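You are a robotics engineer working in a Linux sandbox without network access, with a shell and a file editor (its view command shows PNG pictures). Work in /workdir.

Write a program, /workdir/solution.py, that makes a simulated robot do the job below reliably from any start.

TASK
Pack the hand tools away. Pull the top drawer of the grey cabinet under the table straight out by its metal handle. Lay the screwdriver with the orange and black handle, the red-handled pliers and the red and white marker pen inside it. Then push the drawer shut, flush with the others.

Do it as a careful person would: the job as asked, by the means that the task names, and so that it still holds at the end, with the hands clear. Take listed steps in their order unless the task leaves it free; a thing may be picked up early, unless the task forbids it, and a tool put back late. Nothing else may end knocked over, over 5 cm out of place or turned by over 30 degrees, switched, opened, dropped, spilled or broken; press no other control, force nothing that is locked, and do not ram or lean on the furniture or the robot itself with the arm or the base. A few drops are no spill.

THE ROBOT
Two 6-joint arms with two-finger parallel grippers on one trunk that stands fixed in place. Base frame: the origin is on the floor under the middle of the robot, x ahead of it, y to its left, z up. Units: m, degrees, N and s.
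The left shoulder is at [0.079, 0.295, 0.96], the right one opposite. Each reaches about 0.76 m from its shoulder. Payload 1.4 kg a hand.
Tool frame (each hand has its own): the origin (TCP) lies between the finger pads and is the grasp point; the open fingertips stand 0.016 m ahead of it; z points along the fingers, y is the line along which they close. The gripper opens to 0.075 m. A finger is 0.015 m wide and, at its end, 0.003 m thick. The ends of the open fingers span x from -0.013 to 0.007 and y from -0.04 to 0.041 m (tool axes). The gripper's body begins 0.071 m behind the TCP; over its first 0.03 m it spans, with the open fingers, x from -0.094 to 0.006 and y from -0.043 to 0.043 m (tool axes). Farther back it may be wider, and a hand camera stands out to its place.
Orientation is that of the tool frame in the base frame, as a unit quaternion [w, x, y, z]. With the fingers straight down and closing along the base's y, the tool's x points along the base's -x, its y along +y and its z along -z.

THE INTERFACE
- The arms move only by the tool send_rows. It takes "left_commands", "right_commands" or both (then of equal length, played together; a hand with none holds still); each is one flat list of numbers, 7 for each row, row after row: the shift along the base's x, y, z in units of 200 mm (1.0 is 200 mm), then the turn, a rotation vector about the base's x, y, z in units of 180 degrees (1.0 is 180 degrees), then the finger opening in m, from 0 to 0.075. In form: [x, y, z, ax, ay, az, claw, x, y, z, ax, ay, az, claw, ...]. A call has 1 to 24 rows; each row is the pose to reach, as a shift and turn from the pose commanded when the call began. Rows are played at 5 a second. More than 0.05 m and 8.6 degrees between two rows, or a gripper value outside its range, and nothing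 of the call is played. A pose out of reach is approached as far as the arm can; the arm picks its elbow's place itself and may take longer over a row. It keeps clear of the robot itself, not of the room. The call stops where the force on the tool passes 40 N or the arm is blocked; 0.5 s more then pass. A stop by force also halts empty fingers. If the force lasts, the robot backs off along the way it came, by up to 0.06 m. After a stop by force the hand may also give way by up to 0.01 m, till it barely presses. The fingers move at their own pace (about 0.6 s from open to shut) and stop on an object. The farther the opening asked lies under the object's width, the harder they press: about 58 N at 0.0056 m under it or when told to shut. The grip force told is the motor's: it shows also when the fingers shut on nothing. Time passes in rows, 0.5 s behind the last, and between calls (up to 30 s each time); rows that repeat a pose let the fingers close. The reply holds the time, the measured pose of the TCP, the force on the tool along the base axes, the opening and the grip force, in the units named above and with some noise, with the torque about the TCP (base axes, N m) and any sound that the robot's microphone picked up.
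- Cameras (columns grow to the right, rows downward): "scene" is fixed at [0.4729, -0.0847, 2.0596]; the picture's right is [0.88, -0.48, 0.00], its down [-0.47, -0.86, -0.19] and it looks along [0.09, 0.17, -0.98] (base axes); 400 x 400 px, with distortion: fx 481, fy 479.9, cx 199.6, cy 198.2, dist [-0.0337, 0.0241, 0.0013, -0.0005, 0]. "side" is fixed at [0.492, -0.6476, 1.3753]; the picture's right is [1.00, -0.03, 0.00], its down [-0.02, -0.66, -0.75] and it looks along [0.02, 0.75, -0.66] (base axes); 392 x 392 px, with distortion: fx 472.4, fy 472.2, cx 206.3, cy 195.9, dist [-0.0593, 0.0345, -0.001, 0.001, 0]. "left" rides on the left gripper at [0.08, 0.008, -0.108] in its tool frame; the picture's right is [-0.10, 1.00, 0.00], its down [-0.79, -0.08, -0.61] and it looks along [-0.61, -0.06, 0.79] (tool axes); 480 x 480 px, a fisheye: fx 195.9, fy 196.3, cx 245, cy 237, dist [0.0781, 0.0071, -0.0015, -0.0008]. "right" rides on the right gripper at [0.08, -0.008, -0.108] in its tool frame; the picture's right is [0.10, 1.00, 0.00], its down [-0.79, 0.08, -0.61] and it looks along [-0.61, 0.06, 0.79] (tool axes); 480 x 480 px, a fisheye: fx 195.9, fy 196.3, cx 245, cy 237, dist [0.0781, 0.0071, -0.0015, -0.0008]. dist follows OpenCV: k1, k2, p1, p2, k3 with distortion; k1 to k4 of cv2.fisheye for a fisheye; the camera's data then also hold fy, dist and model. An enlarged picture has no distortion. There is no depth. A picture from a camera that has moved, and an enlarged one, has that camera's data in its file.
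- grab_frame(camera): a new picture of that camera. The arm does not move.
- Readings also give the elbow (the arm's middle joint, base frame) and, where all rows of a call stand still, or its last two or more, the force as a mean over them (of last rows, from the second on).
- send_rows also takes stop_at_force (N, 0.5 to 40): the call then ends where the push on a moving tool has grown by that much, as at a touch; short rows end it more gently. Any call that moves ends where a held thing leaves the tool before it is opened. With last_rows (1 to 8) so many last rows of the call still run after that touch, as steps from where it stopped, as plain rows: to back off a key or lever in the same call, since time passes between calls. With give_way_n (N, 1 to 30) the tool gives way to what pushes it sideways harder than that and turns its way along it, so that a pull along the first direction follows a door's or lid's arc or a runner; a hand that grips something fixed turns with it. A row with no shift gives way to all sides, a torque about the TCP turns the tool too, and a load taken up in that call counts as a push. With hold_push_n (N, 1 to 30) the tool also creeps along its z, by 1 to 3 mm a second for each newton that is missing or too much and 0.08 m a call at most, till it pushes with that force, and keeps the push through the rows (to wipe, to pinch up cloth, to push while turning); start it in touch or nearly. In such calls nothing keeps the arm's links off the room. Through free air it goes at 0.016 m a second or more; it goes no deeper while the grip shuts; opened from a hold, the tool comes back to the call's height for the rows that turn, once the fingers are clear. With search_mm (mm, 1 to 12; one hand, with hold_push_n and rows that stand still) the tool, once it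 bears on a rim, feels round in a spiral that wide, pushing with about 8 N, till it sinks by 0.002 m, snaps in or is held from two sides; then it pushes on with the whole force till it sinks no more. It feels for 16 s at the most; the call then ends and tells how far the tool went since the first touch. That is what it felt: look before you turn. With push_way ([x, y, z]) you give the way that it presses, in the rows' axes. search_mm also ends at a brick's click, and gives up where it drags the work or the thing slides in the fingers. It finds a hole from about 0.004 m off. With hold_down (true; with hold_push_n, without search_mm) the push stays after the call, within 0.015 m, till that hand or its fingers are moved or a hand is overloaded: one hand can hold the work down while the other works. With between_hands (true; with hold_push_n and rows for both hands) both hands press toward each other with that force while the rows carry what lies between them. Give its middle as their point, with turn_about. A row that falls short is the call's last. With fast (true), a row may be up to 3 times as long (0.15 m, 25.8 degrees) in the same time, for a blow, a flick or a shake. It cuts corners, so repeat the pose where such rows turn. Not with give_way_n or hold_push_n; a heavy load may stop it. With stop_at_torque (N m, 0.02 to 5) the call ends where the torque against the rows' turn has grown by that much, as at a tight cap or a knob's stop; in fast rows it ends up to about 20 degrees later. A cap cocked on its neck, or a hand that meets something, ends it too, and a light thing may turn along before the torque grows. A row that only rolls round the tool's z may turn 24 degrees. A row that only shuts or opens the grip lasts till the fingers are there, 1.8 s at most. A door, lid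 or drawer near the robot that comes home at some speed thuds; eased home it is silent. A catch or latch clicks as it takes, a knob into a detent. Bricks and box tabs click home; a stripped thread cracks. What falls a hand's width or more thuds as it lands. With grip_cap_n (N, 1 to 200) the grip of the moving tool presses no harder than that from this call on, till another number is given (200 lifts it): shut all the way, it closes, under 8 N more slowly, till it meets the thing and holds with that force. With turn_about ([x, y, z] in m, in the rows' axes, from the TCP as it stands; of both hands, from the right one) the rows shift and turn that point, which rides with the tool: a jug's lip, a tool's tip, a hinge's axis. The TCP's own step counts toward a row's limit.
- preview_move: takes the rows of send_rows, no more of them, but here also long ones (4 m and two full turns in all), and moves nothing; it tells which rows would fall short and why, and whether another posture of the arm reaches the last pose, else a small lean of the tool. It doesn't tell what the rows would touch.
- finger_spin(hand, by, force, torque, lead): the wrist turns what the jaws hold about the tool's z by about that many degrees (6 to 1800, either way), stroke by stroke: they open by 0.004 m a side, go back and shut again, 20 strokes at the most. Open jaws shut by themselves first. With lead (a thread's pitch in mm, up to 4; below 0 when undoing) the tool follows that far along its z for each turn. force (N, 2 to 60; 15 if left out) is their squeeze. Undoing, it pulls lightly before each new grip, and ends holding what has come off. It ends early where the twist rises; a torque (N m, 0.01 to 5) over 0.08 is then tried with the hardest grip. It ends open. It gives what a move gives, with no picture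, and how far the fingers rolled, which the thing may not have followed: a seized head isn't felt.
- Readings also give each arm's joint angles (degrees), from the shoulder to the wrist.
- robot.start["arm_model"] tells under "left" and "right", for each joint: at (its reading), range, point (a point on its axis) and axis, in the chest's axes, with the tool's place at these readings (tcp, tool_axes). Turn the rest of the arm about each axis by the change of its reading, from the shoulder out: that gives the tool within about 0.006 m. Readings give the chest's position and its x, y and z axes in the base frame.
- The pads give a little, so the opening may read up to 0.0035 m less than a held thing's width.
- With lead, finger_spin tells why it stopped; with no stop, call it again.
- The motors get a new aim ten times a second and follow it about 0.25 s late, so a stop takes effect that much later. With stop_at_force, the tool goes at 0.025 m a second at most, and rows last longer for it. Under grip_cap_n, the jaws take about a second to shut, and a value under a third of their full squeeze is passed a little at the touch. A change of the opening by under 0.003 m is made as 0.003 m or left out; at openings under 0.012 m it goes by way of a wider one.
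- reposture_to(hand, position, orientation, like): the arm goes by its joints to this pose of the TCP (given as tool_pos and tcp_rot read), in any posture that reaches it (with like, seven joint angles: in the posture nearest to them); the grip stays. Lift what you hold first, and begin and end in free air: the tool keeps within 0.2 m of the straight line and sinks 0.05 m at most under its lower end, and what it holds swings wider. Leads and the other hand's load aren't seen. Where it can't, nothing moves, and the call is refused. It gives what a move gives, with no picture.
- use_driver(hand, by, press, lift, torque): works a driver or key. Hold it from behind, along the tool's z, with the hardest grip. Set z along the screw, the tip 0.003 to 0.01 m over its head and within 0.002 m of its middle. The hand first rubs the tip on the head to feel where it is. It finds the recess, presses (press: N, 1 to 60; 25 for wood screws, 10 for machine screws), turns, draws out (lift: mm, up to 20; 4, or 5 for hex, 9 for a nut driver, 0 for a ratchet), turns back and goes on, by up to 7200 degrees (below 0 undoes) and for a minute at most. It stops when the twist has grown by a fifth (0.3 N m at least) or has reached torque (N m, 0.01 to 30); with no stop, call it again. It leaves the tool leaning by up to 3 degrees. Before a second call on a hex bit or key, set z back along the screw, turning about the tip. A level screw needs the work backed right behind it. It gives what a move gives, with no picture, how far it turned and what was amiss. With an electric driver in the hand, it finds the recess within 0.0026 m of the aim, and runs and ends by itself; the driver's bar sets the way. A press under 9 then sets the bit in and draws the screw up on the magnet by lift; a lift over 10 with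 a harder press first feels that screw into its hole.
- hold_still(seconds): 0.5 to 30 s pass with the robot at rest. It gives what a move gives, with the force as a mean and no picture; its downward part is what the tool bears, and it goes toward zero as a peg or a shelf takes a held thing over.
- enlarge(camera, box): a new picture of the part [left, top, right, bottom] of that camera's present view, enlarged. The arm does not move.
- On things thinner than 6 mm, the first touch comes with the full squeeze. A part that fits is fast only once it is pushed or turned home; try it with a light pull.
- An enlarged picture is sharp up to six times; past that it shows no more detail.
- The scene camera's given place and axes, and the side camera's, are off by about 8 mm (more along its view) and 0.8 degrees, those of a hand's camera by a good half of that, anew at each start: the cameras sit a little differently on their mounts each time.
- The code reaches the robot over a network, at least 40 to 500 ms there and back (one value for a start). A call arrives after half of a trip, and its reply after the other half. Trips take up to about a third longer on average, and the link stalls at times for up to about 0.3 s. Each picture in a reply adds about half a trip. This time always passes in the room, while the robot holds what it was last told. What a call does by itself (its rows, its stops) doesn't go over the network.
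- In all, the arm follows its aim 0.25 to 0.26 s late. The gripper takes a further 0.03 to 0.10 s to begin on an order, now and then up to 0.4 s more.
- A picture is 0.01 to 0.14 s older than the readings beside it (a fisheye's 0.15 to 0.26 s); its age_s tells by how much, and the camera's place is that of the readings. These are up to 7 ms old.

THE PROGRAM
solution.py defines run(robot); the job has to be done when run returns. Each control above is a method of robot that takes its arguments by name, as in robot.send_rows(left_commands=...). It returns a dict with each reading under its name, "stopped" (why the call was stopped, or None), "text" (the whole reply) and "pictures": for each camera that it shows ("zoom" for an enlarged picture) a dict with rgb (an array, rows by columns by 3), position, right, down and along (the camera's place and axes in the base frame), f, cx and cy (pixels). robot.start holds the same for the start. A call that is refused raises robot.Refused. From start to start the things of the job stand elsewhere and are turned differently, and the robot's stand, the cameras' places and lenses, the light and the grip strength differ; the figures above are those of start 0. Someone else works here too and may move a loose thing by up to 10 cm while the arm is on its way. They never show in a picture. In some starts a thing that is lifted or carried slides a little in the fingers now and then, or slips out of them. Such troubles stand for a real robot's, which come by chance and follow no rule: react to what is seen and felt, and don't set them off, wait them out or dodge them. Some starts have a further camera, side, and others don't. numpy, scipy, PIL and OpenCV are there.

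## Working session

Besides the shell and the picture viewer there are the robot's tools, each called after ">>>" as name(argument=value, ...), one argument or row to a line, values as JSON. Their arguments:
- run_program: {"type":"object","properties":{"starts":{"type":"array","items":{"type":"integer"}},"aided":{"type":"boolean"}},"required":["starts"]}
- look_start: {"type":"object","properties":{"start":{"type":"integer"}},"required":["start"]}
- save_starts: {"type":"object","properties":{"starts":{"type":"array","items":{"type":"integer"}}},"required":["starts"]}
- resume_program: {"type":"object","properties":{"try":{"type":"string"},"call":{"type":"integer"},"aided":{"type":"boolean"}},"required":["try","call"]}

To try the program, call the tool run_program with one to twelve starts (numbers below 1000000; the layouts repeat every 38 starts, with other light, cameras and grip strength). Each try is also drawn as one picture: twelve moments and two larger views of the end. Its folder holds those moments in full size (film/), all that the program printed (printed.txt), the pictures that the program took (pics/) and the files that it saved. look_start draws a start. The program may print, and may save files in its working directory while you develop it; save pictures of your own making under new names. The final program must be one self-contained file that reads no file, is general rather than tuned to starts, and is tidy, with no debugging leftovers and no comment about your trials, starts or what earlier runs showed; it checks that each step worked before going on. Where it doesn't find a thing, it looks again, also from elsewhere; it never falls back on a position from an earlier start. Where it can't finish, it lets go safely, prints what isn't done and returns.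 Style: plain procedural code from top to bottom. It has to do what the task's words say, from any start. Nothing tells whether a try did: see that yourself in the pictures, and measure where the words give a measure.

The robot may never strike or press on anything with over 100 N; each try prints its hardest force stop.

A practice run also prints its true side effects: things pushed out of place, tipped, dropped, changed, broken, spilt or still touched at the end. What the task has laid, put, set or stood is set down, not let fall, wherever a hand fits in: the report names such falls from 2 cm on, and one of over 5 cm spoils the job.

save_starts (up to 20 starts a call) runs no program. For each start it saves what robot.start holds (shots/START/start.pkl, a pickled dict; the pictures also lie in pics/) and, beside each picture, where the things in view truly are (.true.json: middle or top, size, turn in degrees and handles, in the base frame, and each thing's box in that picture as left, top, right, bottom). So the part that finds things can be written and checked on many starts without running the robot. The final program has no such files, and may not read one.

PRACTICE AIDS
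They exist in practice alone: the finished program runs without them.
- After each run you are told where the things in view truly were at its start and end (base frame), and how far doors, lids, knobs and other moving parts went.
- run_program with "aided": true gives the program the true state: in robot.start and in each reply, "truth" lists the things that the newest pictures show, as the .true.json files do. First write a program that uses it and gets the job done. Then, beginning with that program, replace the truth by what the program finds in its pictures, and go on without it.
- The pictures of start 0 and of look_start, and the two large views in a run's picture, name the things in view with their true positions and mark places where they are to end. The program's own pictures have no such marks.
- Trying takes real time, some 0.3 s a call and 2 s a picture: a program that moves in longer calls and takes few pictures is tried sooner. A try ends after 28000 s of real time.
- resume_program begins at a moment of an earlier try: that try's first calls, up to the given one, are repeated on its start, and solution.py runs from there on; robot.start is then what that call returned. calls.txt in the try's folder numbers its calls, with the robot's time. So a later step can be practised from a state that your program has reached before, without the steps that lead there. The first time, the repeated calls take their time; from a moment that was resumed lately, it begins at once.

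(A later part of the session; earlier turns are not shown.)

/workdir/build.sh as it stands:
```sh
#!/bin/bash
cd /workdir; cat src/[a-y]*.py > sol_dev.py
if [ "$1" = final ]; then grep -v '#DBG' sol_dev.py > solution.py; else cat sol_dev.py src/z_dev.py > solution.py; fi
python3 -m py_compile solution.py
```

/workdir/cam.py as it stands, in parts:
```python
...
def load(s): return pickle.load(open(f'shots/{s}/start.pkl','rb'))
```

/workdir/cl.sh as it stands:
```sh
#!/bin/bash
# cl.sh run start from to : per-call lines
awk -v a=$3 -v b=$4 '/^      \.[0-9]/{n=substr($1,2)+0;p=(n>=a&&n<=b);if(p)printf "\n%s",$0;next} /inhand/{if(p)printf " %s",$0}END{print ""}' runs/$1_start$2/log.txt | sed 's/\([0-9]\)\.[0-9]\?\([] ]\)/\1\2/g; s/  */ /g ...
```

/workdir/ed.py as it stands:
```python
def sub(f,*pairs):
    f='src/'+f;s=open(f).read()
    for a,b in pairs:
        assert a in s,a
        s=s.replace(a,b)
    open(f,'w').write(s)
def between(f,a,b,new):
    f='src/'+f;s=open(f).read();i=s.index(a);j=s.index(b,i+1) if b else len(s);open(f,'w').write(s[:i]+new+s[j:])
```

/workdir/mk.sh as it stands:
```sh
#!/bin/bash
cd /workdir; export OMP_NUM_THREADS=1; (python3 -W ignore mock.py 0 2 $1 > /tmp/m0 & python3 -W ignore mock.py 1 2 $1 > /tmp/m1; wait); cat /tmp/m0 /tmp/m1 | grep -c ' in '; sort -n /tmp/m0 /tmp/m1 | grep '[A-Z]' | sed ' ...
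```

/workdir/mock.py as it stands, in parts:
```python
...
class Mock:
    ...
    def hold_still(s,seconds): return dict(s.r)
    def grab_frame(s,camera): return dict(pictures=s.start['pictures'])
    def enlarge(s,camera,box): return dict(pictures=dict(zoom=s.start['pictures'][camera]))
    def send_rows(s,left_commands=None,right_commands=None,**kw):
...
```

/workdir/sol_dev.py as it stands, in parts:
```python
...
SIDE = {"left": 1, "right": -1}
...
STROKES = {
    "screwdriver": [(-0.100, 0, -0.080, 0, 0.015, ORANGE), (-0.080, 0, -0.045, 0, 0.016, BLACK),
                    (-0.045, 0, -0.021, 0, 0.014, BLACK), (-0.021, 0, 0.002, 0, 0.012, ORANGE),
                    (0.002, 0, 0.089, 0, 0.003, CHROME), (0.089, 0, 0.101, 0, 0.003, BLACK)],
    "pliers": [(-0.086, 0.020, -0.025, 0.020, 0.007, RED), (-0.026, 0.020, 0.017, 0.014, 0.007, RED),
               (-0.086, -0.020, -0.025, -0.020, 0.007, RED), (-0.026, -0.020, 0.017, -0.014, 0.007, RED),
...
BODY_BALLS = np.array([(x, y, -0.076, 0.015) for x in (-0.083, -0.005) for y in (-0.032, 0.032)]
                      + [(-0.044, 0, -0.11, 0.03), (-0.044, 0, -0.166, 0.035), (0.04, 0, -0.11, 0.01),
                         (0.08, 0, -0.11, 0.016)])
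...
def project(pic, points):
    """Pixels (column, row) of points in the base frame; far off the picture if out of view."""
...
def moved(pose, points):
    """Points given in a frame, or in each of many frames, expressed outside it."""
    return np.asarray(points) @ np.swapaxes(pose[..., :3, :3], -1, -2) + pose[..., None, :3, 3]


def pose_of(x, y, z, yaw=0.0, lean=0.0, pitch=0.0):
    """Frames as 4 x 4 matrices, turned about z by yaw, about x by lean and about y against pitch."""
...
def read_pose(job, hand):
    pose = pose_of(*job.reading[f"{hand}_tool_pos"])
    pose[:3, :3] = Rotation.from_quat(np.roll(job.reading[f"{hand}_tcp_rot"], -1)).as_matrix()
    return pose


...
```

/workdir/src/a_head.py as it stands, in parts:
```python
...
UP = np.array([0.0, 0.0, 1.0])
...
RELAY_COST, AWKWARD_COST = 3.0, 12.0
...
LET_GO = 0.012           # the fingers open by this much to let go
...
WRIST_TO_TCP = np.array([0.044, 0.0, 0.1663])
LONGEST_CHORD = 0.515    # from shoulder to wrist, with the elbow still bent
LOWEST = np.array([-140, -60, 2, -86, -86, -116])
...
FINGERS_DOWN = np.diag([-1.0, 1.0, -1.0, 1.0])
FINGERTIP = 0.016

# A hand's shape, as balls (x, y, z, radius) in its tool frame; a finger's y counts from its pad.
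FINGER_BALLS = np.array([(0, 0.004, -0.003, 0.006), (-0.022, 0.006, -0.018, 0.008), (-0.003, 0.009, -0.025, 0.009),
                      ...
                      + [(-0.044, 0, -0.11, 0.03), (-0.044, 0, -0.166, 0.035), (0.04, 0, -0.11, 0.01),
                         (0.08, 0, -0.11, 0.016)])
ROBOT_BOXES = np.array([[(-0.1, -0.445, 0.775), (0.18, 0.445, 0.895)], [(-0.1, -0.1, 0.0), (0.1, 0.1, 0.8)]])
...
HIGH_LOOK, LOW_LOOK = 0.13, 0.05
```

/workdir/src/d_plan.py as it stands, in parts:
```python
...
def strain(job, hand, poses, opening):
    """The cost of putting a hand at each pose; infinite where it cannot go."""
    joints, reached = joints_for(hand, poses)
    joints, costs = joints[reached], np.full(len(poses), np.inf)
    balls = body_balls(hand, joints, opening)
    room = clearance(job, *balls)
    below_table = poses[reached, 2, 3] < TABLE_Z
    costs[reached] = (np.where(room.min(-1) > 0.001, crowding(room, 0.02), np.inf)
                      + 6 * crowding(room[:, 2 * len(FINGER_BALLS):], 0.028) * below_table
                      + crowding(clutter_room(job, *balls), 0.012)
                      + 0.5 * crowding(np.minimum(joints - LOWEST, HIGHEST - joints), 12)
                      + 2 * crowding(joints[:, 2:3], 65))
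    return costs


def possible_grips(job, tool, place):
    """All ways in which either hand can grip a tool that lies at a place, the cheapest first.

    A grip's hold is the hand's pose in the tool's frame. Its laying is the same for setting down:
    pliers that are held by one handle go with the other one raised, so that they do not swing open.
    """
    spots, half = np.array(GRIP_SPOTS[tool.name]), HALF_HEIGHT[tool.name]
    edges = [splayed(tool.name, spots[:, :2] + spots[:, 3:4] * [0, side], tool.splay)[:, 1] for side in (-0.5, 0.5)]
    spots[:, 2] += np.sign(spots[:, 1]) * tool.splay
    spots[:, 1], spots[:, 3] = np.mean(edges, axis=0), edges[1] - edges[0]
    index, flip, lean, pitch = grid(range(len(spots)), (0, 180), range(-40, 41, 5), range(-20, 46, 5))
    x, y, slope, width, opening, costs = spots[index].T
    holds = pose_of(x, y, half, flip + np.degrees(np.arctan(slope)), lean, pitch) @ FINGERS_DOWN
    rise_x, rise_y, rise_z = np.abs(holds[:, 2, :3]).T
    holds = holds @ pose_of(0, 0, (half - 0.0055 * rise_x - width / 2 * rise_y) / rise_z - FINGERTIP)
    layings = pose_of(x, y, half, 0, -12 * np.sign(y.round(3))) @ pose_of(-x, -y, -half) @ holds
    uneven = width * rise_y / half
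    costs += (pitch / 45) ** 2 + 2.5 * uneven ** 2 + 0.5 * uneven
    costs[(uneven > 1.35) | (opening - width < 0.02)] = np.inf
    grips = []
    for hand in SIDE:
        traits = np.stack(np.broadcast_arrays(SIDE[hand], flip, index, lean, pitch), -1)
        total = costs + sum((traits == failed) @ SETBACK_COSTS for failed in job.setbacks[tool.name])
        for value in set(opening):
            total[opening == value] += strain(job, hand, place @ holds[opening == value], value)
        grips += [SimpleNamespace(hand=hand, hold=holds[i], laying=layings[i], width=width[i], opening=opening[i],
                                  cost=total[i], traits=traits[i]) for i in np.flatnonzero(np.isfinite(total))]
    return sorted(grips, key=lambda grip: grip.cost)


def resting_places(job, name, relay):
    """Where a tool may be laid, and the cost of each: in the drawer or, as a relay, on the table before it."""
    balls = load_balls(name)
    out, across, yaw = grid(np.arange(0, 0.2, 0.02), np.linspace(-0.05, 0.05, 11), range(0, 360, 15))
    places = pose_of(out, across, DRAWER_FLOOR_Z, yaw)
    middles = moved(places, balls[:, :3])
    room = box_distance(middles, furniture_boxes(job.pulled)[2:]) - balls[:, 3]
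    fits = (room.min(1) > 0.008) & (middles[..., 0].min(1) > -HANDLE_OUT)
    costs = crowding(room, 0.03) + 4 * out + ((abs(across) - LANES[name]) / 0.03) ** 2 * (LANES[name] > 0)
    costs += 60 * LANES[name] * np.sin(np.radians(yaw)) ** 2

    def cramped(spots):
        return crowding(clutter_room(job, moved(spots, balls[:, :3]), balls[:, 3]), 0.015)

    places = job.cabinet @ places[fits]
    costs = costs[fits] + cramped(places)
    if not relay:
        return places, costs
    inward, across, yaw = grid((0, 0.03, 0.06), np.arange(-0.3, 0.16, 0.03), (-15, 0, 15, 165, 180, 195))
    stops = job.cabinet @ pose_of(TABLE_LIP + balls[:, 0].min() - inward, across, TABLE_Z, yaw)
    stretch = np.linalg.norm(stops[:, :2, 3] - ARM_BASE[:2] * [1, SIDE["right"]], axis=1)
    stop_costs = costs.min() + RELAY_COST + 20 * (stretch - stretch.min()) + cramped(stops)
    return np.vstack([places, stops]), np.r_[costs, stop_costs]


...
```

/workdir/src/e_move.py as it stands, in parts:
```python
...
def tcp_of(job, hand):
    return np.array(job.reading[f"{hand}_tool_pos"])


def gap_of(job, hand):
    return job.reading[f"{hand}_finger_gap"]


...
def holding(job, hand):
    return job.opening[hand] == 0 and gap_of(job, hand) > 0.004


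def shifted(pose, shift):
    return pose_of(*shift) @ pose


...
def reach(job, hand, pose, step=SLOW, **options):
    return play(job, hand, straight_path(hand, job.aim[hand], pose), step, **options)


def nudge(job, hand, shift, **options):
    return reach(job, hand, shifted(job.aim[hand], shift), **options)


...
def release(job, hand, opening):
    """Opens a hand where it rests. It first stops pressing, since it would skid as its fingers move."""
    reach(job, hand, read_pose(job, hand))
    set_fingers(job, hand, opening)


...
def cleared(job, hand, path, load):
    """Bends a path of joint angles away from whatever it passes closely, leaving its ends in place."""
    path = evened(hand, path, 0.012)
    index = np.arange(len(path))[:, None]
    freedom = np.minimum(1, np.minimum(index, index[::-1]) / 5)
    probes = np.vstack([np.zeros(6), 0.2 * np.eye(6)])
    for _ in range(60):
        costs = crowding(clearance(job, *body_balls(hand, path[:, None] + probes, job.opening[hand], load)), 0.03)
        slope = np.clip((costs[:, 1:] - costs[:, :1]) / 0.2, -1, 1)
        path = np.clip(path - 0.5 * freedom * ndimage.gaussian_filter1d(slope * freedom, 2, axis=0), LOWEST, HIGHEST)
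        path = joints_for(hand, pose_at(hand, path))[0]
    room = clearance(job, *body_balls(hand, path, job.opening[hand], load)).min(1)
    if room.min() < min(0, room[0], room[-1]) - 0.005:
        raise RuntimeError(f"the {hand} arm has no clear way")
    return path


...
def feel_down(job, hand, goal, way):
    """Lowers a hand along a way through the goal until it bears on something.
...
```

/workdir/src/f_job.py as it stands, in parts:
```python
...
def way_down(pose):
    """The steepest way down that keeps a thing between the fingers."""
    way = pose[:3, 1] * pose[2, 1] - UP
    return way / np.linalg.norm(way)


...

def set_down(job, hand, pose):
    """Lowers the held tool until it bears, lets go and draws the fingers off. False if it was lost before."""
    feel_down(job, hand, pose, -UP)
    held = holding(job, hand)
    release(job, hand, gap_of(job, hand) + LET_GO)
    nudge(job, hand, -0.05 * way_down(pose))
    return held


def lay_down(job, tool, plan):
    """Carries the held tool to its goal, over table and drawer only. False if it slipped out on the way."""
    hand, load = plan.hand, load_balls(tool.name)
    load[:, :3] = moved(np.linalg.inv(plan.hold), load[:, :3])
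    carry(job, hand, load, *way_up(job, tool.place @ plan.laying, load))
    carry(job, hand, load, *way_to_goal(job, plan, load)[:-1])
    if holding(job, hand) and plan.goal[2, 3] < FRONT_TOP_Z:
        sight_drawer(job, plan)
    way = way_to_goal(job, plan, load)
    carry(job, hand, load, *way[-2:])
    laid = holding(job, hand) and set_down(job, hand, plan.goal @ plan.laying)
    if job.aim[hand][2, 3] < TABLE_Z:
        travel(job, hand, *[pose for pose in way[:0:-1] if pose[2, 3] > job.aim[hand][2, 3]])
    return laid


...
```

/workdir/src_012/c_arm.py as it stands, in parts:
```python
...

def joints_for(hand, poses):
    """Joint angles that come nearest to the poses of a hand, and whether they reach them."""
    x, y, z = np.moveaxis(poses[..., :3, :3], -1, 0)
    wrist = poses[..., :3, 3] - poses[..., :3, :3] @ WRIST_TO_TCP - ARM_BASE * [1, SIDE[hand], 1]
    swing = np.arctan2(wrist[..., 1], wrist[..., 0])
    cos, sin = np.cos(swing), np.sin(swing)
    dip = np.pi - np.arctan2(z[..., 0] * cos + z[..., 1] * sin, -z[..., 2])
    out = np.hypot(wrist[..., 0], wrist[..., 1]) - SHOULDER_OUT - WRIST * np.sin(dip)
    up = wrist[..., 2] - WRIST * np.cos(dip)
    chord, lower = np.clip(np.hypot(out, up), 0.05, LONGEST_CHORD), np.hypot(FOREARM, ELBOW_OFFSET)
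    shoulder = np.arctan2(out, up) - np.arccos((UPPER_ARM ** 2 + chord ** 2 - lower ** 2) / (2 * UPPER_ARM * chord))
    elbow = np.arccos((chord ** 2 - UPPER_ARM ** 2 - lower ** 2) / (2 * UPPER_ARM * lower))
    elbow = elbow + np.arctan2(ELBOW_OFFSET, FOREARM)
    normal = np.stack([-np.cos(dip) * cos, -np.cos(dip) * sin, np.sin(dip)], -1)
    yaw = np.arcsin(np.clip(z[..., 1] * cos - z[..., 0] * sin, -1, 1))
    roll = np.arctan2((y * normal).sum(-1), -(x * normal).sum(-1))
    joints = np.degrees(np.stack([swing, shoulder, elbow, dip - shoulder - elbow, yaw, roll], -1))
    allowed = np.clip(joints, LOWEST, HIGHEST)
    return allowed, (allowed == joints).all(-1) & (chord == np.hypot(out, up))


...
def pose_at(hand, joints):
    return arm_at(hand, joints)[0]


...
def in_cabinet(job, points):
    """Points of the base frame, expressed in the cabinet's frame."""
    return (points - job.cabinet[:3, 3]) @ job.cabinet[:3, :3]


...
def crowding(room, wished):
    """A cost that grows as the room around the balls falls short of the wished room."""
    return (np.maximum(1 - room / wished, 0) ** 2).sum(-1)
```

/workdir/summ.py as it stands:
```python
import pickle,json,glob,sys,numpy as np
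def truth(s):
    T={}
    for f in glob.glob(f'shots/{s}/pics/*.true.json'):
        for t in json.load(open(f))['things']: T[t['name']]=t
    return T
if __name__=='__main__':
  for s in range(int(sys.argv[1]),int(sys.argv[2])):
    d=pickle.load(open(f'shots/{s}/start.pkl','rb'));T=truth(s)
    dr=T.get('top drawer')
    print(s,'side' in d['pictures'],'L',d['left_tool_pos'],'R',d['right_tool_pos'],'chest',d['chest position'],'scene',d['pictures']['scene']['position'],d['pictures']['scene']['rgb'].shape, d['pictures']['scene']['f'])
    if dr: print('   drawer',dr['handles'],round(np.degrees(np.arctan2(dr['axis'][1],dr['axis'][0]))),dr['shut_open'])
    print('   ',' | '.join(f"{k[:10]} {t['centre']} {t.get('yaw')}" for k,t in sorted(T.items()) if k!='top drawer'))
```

```bash
cd /workdir && ls runs/024_start117/ runs/024_start117/film; cat > /tmp/probe.py <<'E'
def run(robot):
    print(robot.start["text"][:1500])
    r = robot.hold_still(seconds=0.5)
    print(r["text"][:1500])
    for c in ("scene","left"): robot.grab_frame(camera=c)
    try: robot.grab_frame(camera="side")
    except Exception as e: print(e)
E
cp /tmp/probe.py solution.py
```

```text
runs/024_start117/:
calls.txt
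film
film.png
log.txt
p004_scene.pkl
p008_right.pkl
p011_right.pkl
p022_scene.pkl
p025_left.pkl
p028_left.pkl
p039_left.pkl
p053_left.pkl
p072_right.pkl
p075_scene.pkl
p078_left.pkl
p082_left.pkl
p097_left.pkl
p134_scene.pkl
p138_left.pkl
p141_left.pkl
p155_left.pkl
p167_left.pkl
p182_right.pkl
p185_scene.pkl
p188_left.pkl
p191_left.pkl
p205_left.pkl
p218_left.pkl
p237_right.pkl
pics
printed.txt
solution.py

runs/024_start117/film:
00_0s.png
01_25s.png
02_55s.png
03_79s.png
04_102s.png
05_132s.png
06_165s.png
07_207s.png
08_246s.png
09_325s.png
10_391s.png
11_473s.png
```

>>> resume_program(
  try="024_start117",
  call=171,
  aided=true,
)

```text
start 117: the program ran to its end; ended at 312 s after 4 calls; force stops 1, the hardest at 40 N; side effects: pliers is still touched; picture: runs/025_start117/film.png
truly, at the start (base frame, m): top drawer middle [0.621, 0.168, 0.537], slid to 0.0 (shut 0.0, open 0.315); cross screwdriver middle [0.395, 0.364, 0.775], turned -35.0 degrees; pliers middle [0.754, 0.474, 0.768], turned -49.0 degrees; marker pen middle [0.607, 0.147, 0.769], turned -14.0 degrees; parts brush middle [0.594, 0.438, 0.768], turned -37.0 degrees
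truly, at the end (base frame, m): top drawer middle [0.412, -0.041, 0.537], slid to 0.2951 (shut 0.0, open 0.315); cross screwdriver middle [0.419, 0.047, 0.531], turned 47.0 degrees; top drawer inside top [0.464, 0.011, 0.516], turned -45.0 degrees; pliers middle [0.464, -0.03, 0.58], turned -136.0 degrees; marker pen middle [0.607, 0.147, 0.769], turned -14.0 degrees; hex key middle [0.386, -0.067, 0.518], turned -35.0 degrees; second drawer middle [0.621, 0.168, 0.441], slid to 0.0 (shut 0.0, open 0.315); third drawer middle [0.621, 0.168, 0.345], slid to 0.0 (shut 0.0, open 0.315); fourth drawer middle [0.621, 0.168, 0.249], slid to 0.0 (shut 0.0, open 0.315)
truly, parts that move: top drawer slides from 0 (shut) to 315 (open) mm: 0 at the start, 0 to 295.1 on the way, 295.1 at the end; parts box lid turns from 0 (shut) to 172 (open) degrees: 6.8 at the start, 6.8 to 6.8 on the way, 6.8 at the end; second drawer slides from 0 (shut) to 315 (open) mm: 0 at the start, 0 to 0 on the way, 0 at the end; third drawer slides from 0 (shut) to 315 (open) mm: 0 at the start, 0 to 0 on the way, 0 at the end; fourth drawer slides from 0 (shut) to 315 (open) mm: 0 at the start, 0 to 0 on the way, 0 at the end; armature tester button slides from 0 (shut) to 3 (open) mm: -0 at the start, -0 to -0 on the way, -0 at the end; cleaner start button slides from 0 (shut) to 3 (open) mm: -0 at the start, -0 to -0 on the way, -0 at the end; cleaner lid turns from 0 (shut) to 100 (open) degrees: -0 at the start, -0 to -0 on the way, -0 at the end
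clock: 310.1
left_tool_pos: [0.4673, -0.0169, 0.5938]
left_tcp_rot: [0.026, 0.889, 0.429, 0.158]
left_force: [-25.4, -7.1, 13.0]
left_ft_torque: [2.4, -3.35, 1.13]
left_finger_gap: 0.0133
left_grip_force: 54.8
left_joint angles: [47.8, 88.1, 0.0, 53.7, 29.8, 106.6, -82.0]
left_elbow: [0.251, 0.0899, 0.9689]
right_tool_pos: [0.0594, -0.5962, 0.9676]
right_tcp_rot: [-0.002, 0.706, 0.708, 0.003]
right_force: [-0.1, 0.1, 0.6]
right_ft_torque: [-0.01, -0.01, 0.0]
right_finger_gap: 0.0751
right_grip_force: 0.0
right_joint angles: [-90.1, 15.3, 0.0, 90.1, 75.0, 89.9, -0.3]
right_elbow: [0.0599, -0.39, 1.2149]
left joints allow a turn about the tool's z of: [20.0, -60.0]
chest position: [-0.0005, -0.0003, 0.9601]
chest axes: [[1.0, 0.0, 0.0006], [0.0, 1.0, 0.0003], [-0.0006, -0.0003, 1.0]]
stops so far: 1, the hardest at 40 N
clock: 311.2
left_tool_pos: [0.4673, -0.017, 0.5939]
left_tcp_rot: [0.026, 0.889, 0.428, 0.159]
left_force: [-24.0, -7.2, 12.4]
left_mean force: [-23.72, -7.41, 12.31]
left_ft_torque: [2.21, -3.21, 1.07]
left_finger_gap: 0.0133
left_grip_force: 54.8
left_joint angles: [47.8, 88.1, 0.0, 53.7, 29.8, 106.6, -81.9]
left_elbow: [0.2502, 0.0899, 0.969]
right_tool_pos: [0.0594, -0.5962, 0.9676]
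right_tcp_rot: [-0.002, 0.706, 0.708, 0.003]
right_force: [-0.1, 0.3, -0.3]
right_mean force: [0.01, -0.25, -0.16]
right_ft_torque: [0.03, -0.03, -0.03]
right_finger_gap: 0.0751
right_grip_force: 0.1
right_joint angles: [-90.1, 15.3, 0.0, 90.1, 75.0, 89.9, -0.3]
right_elbow: [0.0599, -0.39, 1.2149]
chest position: [-0.0004, -0.0003, 0.9601]
chest axes: [[1.0, 0.0, 0.0006], [0.0, 1.0, 0.0003], [-0.0006, -0.0003, 1.0]]
stops so far: 1, the hardest at 40 N
```

```bash
cd /workdir && ./build.sh; ls runs/025_start117/pics runs/025_start117/film | tail -30
```

```text
runs/025_start117/film:
00_0s.png
01_25s.png
02_45s.png
03_74s.png
04_90s.png
05_110s.png
06_132s.png
07_165s.png
08_196s.png
09_246s.png
10_292s.png
11_312s.png

runs/025_start117/pics:
207_scene.json
207_scene.png
208_left.json
208_left.png
209_side.json
209_side.png
```

View /workdir/runs/025_start117/film.png

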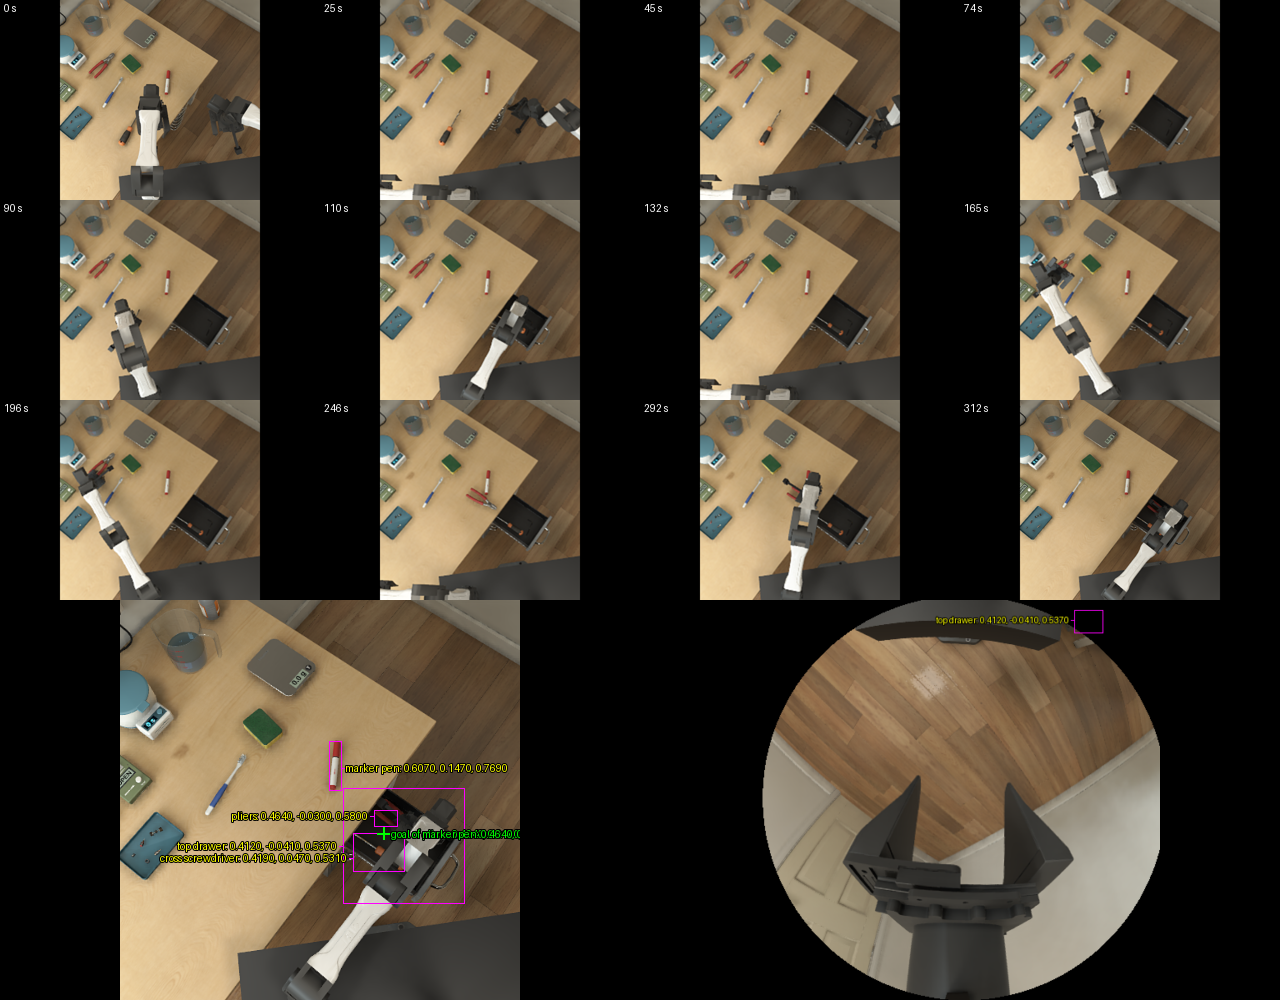

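```bash
cd /workdir && python3 - <<'E'
from PIL import Image
a=Image.open('runs/025_start117/pics/209_side.png').convert('RGB');b=Image.open('runs/025_start117/pics/208_left.png').convert('RGB')
a=a.resize((784,784),Image.LANCZOS);b=b.resize((784,784),Image.LANCZOS)
o=Image.new('RGB',(1568,784));o.paste(a,(0,0));o.paste(b,(784,0));o.save('v/a.png')
E
```

```text
(no output)
```

View /workdir/v/a.png

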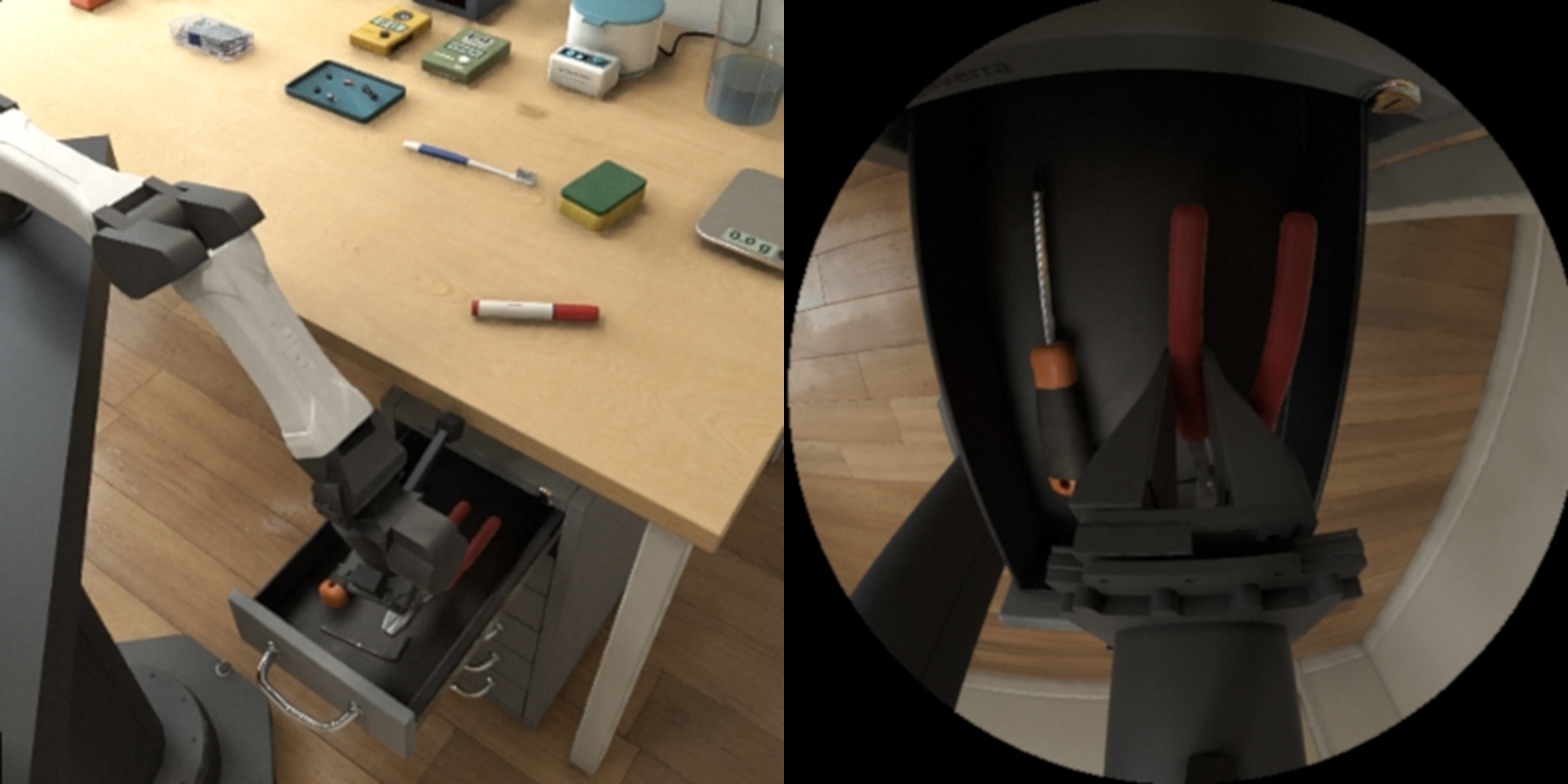

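```bash
cd /workdir && cat > t39.py <<'E'
from sol_dev import *
from summ import truth
import json
from PIL import Image
np.set_printoptions(precision=3,suppress=True)
H=truth(3)['top drawer']['handles'][0]
cab=pose_of(H[0],H[1],0,-135)
p=pose_of(.4673,-.017,.5939); p[:3,:3]=Rotation.from_quat([.889,.428,.159,.026]).as_matrix()
q=np.linalg.inv(cab)@p
print(q); print(moved(q,[(0.08,0.008,-.108),(0,0,0)]))
j=json.load(open('runs/025_start117/pics/209_side.json')); print(j.keys())
import pickle
d=pickle.load(open('runs/024_start117/p167_left.pkl','rb'));print(np.linalg.inv(cab)@d['cabinet'])
a=Image.open('runs/025_start117/pics/209_side.png').convert('RGB').crop((150,170,270,290)).resize((840,840),Image.BICUBIC);a.save('v/a.png')
E
python3 t39.py; cat > /tmp/probe.py <<'E'
import numpy as np
def run(robot):
    robot.enlarge(camera="side", box=[180,180,270,270])
    r=robot.send_rows(left_commands=[-.15,-.15,.1,0,0,0,0, -.3,-.3,.2,0,0,0,0, -.3,-.3,.4,0,0,0,0, -.3,-.3,.6,0,0,0,0, -.3,-.3,.8,0,0,0,0, -.3,-.3,1,0,0,0,0,-.3,-.3,1.2,0,0,0,0,-.3,-.3,1.4,0,0,0,0,-.3,-.3,1.6,0,0,0,0])
    print(r["left_tool_pos"], r["left_tcp_rot"])
    robot.grab_frame(camera="side")
E
cp /tmp/probe.py solution.py
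```

```text
[[-0.956 -0.086 -0.279  0.082]
 [-0.132  0.979  0.152  0.023]
 [ 0.261  0.182 -0.948  0.594]
 [ 0.     0.     0.     1.   ]]
[[0.035 0.004 0.719]
 [0.082 0.023 0.594]]
dict_keys(['position', 'right', 'down', 'along', 'f', 'cx', 'cy', 'fy', 'dist', 'model', 'age_s'])
[[ 1.     0.     0.     0.007]
 [-0.     1.     0.    -0.006]
 [ 0.     0.     1.     0.   ]
 [ 0.     0.     0.     1.   ]]
```

>>> resume_program(
  try="024_start117",
  call=171,
)

```text
start 117: the program ran to its end; ended at 313 s after 3 calls; force stops 0; side effects: pliers is still touched; picture: runs/026_start117/film.png
truly, at the start (base frame, m): top drawer middle [0.621, 0.168, 0.537], slid to 0.0 (shut 0.0, open 0.315); cross screwdriver middle [0.395, 0.364, 0.775], turned -35.0 degrees; pliers middle [0.754, 0.474, 0.768], turned -49.0 degrees; marker pen middle [0.607, 0.147, 0.769], turned -14.0 degrees; parts brush middle [0.594, 0.438, 0.768], turned -37.0 degrees
truly, at the end (base frame, m): top drawer middle [0.412, -0.041, 0.537], slid to 0.2951 (shut 0.0, open 0.315); cross screwdriver middle [0.419, 0.047, 0.531], turned 47.0 degrees; top drawer inside top [0.464, 0.011, 0.516], turned -45.0 degrees; pliers middle [0.428, -0.046, 0.849], turned -135.0 degrees; marker pen middle [0.607, 0.147, 0.769], turned -14.0 degrees; hex key middle [0.386, -0.067, 0.518], turned -35.0 degrees
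truly, parts that move: top drawer slides from 0 (shut) to 315 (open) mm: 0 at the start, 0 to 295.1 on the way, 295.1 at the end; second drawer slides from 0 (shut) to 315 (open) mm: 0 at the start, 0 to 0 on the way, 0 at the end; third drawer slides from 0 (shut) to 315 (open) mm: 0 at the start, 0 to 0 on the way, 0 at the end; fourth drawer slides from 0 (shut) to 315 (open) mm: 0 at the start, 0 to 0 on the way, 0 at the end
[0.4307, -0.0366, 0.8645] [0.029, 0.895, 0.435, 0.094]
```

```bash
cd /workdir && ./build.sh; ls runs/026_start117/pics; cat > t39.py <<'E'
from sol_dev import *
import json,glob
from PIL import Image, ImageDraw
f=sorted(glob.glob('runs/026_start117/pics/*.png'))
p=pose_of(.4673,-.017,.5939); p[:3,:3]=Rotation.from_quat([.889,.428,.159,.026]).as_matrix()
j={k:(np.array(v) if isinstance(v,list) else v) for k,v in json.load(open(f[0][:-3]+'json')).items()}
a=Image.open(f[0]).convert('RGB');print(a.size);s=800/a.size[0];a=a.resize((800,800),Image.BICUBIC)
d=ImageDraw.Draw(a)
for b in BODY_BALLS:
    c=moved(p,[b[:3]])[0];u,v=project(j,c)*s;r=b[3]*j['f']/((c-j['position'])@j['along'])*s
    d.ellipse([u-r,v-r,u+r,v+r],outline='lime')
a.save('v/a.png')
E
python3 t39.py
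```

```text
207_zoom.json
207_zoom.png
209_side.json
209_side.png
(392, 392)
```

View /workdir/v/a.png

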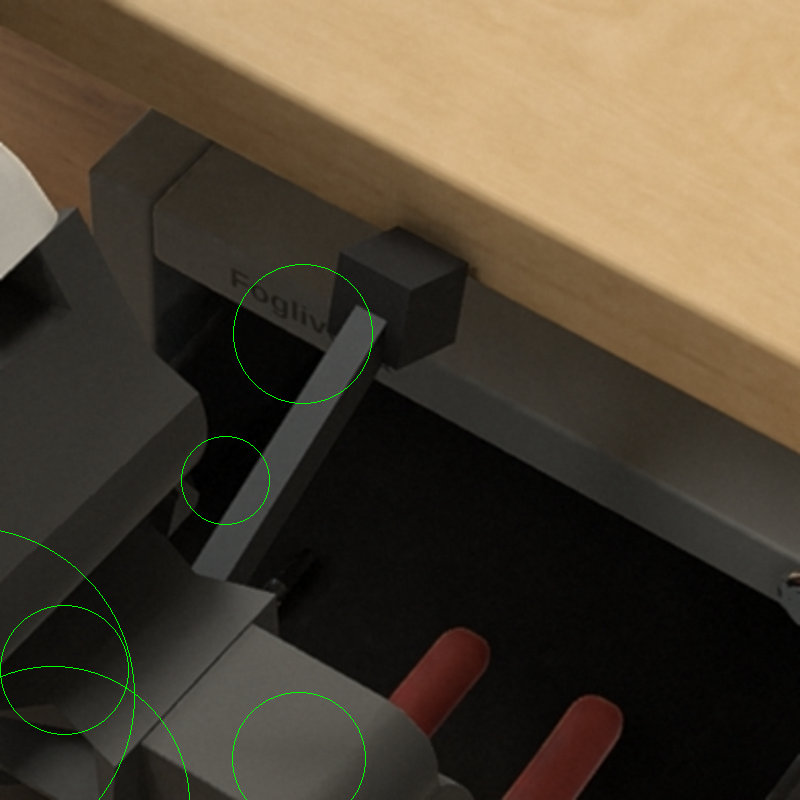

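```bash
cd /workdir && ./cl.sh 024 41 108 116; cat runs/024_start41/calls.txt | sed -n '112,117p'; python3 - <<'E'
s=open('sol_dev.py').read()
s+='''
def run(robot):
    job = SimpleNamespace(robot=robot, reading=robot.start, cabinet=pose_of(.541,.024,0,-135),
                          pulled=0.3, packed={}, setbacks={name: [] for name in STROKES},
                          opening=dict.fromkeys(SIDE, 0.0), mount=dict.fromkeys(SIDE, (np.zeros(3), 0.42)))
    job.aim = {hand: read_pose(job, hand) for hand in SIDE}
    print([l for l in robot.start["text"].split("\\n") if "reach" in l or "left_joint" in l])
'''
open('solution.py','w').write(s)
E
```

```text
 .108 l1 [710 512 788] lag [13 5 49] rot [0 -5 -0] F [-7 -3 5] gap 0.0191 0 [-25 85 25 33 75 103]
 .109 l6 [710 512 787] lag [13 5 48] rot [0 -5 -0] F [3 4 5] gap 0.0143 6 [-25 85 24 33 75 103] ih [-13 -19 -5] -1 1
 .110 l6 [709 512 787] lag [13 5 48] rot [0 -5 -0] F [-7 -1 6] gap 0.014 10 [-25 85 25 32 75 103] ih [-13 -19 -5] -1 1
 .111 l6 [710 512 787] lag [13 5 48] rot [0 -5 -0] F [-7 -2 4] gap 0.0136 25 [-25 85 25 32 75 103] ih [-13 -20 -5] -1 1
 .112 l6 [710 512 787] lag [13 5 48] rot [0 -5 -0] F [3 2 4] gap 0.0133 55 [-25 85 25 32 75 103] ih [-13 -19 -5] -1 1
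 .113 l11 [711 514 888] lag [-4 2 -14] rot [0 2 0] F [-7 -4 -4] gap 0.0133 55 [-24 68 36 32 83 101] ih [-13 -13 -12] 0 9
 .114 l24 [644 448 886] lag [90 115 -19] rot [-46 13 79] F [-5 -3 -2] gap 0.0133 54 [-27 75 21 57 54 60] ih [0 -25 -15] 0 7
 .115 l24 [589 410 878] lag [22 107 -34] rot [-59 23 97] F [-5 -2 -3] gap 0.0133 55 [-26 75 22 72 45 36] ih [-5 -12 2] 1 11
 .116 l24 [567 379 865] lag [-4 109 -20] rot [-49 19 100] F [-24 -14 -7] gap 0.0133 55 [-23 75 24 77 44 12] ih [-6 -8 4] 2 21
112 219.7 s send_rows
113 222.7 s send_rows
114 225.8 s send_rows
115 227.9 s send_rows
116 230.0 s send_rows
117 231.8 s send_rows
```

>>> resume_program(
  try="024_start41",
  call=114,
)

```text
start 41: the program ran to its end; ended at 226 s after 0 calls; force stops 1, the hardest at 40 N; side effects: pliers is still touched; pliers does not stay where it was left; picture: runs/027_start41/film.png
truly, at the start (base frame, m): top drawer middle [0.621, 0.168, 0.537], slid to 0.0 (shut 0.0, open 0.315); cross screwdriver middle [0.395, 0.364, 0.775], turned -35.0 degrees; pliers middle [0.754, 0.474, 0.768], turned -49.0 degrees; marker pen middle [0.607, 0.147, 0.769], turned -14.0 degrees; parts brush middle [0.594, 0.439, 0.768], turned -37.0 degrees; sponge middle [0.735, 0.326, 0.776]; cleaning rag middle [0.646, 0.192, 0.623], its own corners [[0.487, 0.183, 0.623], [0.648, 0.036, 0.624], [0.797, 0.198, 0.623], [0.636, 0.345, 0.624]], 100% lying open; scorched armature middle [0.436, 0.623, 0.768], turned -53.0 degrees
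truly, at the end (base frame, m): top drawer middle [0.408, -0.045, 0.537], slid to 0.3013 (shut 0.0, open 0.315); cross screwdriver middle [0.41, 0.043, 0.523], turned 49.0 degrees; top drawer inside top [0.459, 0.007, 0.516], turned -45.0 degrees; pliers middle [0.652, 0.379, 0.854], turned -92.0 degrees; marker pen middle [0.607, 0.147, 0.769], turned -14.0 degrees; parts brush middle [0.594, 0.439, 0.768], turned -37.0 degrees; sponge middle [0.735, 0.326, 0.776]; armature tester button middle [0.63, 0.659, 0.787], slid to -0.0 (shut 0.0, open 0.003); cleaner start button middle [0.809, 0.591, 0.807], slid to -0.0 (shut 0.0, open 0.003); rear wheelset middle [0.489, 0.625, 0.769], turned -70.0 degrees; armature tester middle [0.643, 0.7, 0.775], turned -45.0 degrees; parts tray middle [0.456, 0.64, 0.767], turned -45.0 degrees; scorched armature middle [0.436, 0.623, 0.768], turned -53.0 degrees; motor armature middle [0.465, 0.661, 0.768], turned -25.0 degrees; ultrasonic cleaner middle [0.839, 0.656, 0.803], turned -45.0 degrees; split tyre middle [0.417, 0.651, 0.767], turned -45.0 degrees
truly, parts that move: top drawer slides from 0 (shut) to 315 (open) mm: 0 at the start, 0 to 301.3 on the way, 301.3 at the end; parts box latch turns from 0 (shut) to 110 (open) degrees: 13 at the start, 13 to 13 on the way, 13 at the end; parts box lid turns from 0 (shut) to 172 (open) degrees: 6.8 at the start, 6.8 to 6.8 on the way, 6.8 at the end; second drawer slides from 0 (shut) to 315 (open) mm: 0 at the start, 0 to 0 on the way, 0 at the end; third drawer slides from 0 (shut) to 315 (open) mm: 0 at the start, 0 to 0 on the way, 0 at the end; fourth drawer slides from 0 (shut) to 315 (open) mm: 0 at the start, 0 to 0 on the way, 0 at the end; armature tester button slides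 from 0 (shut) to 3 (open) mm: -0 at the start, -0 to -0 on the way, -0 at the end; gauss meter button slides from 0 (shut) to 3 (open) mm: -0 at the start, -0 to -0 on the way, -0 at the end
['left_joint angles: [-26.7, 75.1, 0.0, 20.9, 57.1, 53.5, 60.3]', 'left hand out of reach, approached as far as the arm can: row 8 (row 8: the arm is stretched; short by 0.007 m and 3.0 degrees)']
```

```bash
cd /workdir && cp -r src src_bak_024 && ./mk.sh > /tmp/mk_before.txt; cat /tmp/m0 /tmp/m1 | sort -n > /tmp/m_before; python3 - <<'E'
from ed import *
sub('a_head.py',("(0.08, 0, -0.11, 0.016)])","(0.087, 0, -0.118, 0.021)])"),
("LONGEST_CHORD = 0.515    # from shoulder to wrist, with the elbow still bent","LONGEST_CHORD, EASY_CHORD = 0.515, 0.509    # from shoulder to wrist: for a grip, and on the way"),
("FINGERTIP = 0.016\n","FINGERTIP = 0.016\nHAND_CAMERA = (0.08, 0.0, -0.108)\n"))
sub('c_arm.py',("def joints_for(hand, poses):","def joints_for(hand, poses, longest=LONGEST_CHORD):"),("0.05, LONGEST_CHORD)","0.05, longest)"))
sub('e_move.py',("path = joints_for(hand, pose_at(hand, path))[0]","path = joints_for(hand, pose_at(hand, path), EASY_CHORD)[0]"))
sub('d_plan.py',("+ 2 * crowding(joints[:, 2:3], 65))","+ 2 * crowding(joints[:, 2:3], 65) + 6 * crowding(joints[:, 2:3], 38))"),
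("""    costs += (pitch / 45) ** 2 + 2.5 * uneven ** 2 + 0.5 * uneven
""","""    eye_x, eye_y, eye_z = moved(holds, [HAND_CAMERA])[:, 0].T
    grazing = np.maximum(np.hypot(eye_x, eye_y) / (eye_z + LOW_LOOK) - 1.8, 0)
    costs += (pitch / 45) ** 2 + 2.5 * uneven ** 2 + 0.5 * uneven + 6 * grazing
"""),
("(-15, 0, 15, 165, 180, 195))","range(0, 360, 15))"),
("""    stop_costs = costs.min() + RELAY_COST + 20 * (stretch - stretch.min()) + cramped(stops)
    return np.vstack([places, stops]), np.r_[costs, stop_costs]""",
"""    stop_costs = RELAY_COST + 20 * (stretch - stretch.min()) + 2 * np.sin(np.radians(yaw)) ** 2 + cramped(stops)
    return np.vstack([places, stops]), np.r_[costs, costs.min() + stop_costs]"""))
between('f_job.py','def set_down(','def lay_down(','''def set_down(job, hand, pose):
    """Lowers the held tool until it bears, lets go and draws the fingers off. False if it was lost before.

    A hand that is held up too high tries again, the way it was pushed aside and nearer the drawer's middle.
    """
    height = feel_down(job, hand, pose, -UP)
    for _ in range(3):
        if height > 0.028 and holding(job, hand):
            pushed = np.clip(tcp_of(job, hand) - pose[:3, 3], -0.02, 0.02) * [1.5, 1.5, 0]
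            across = np.clip(in_cabinet(job, pose[:3, 3])[1], -0.015, 0.015)
            pose = shifted(pose, pushed - across * job.cabinet[:3, 1])
            reach(job, hand, shifted(pose, (height + 0.015) * UP))
            height = feel_down(job, hand, pose, -UP)
    held = holding(job, hand)
    release(job, hand, gap_of(job, hand) + LET_GO)
    nudge(job, hand, -0.05 * way_down(pose))
    return held


''')
E
./build.sh; cat /tmp/mk_before.txt | grep -v JUMP; head -5 /tmp/m_before | cut -c1-250
```

```text
38
31 in SELF 0.0 b9 pick_up/feel_down/nudge/reach 
0 in  l0(8,-4,-165) l5(10,5,-0) l3(4,0,180)    JUMP 22 run/pack_tool/ld/lay_down/carry/follow
1 in  l0(8,-4,180) l5(12,3,-165) l1> l2(4,5,15)    
2 in  l0(8,-4,180) l6(12,3,180) l1(4,-1,180)    JUMP 16 run/pack_tool/ld/lay_down/carry/follow
3 in  l0(8,-4,-165) l6> l1(8,4,180) l1(4,0,180)    JUMP 18 run/pack_tool/ld/lay_down/carry/follow
4 in  l0(8,-4,-165) l6(12,2,-165) r6> r2(4,4,15)    JUMP 18 run/pack_tool/ld/lay_down/carry/follow
```

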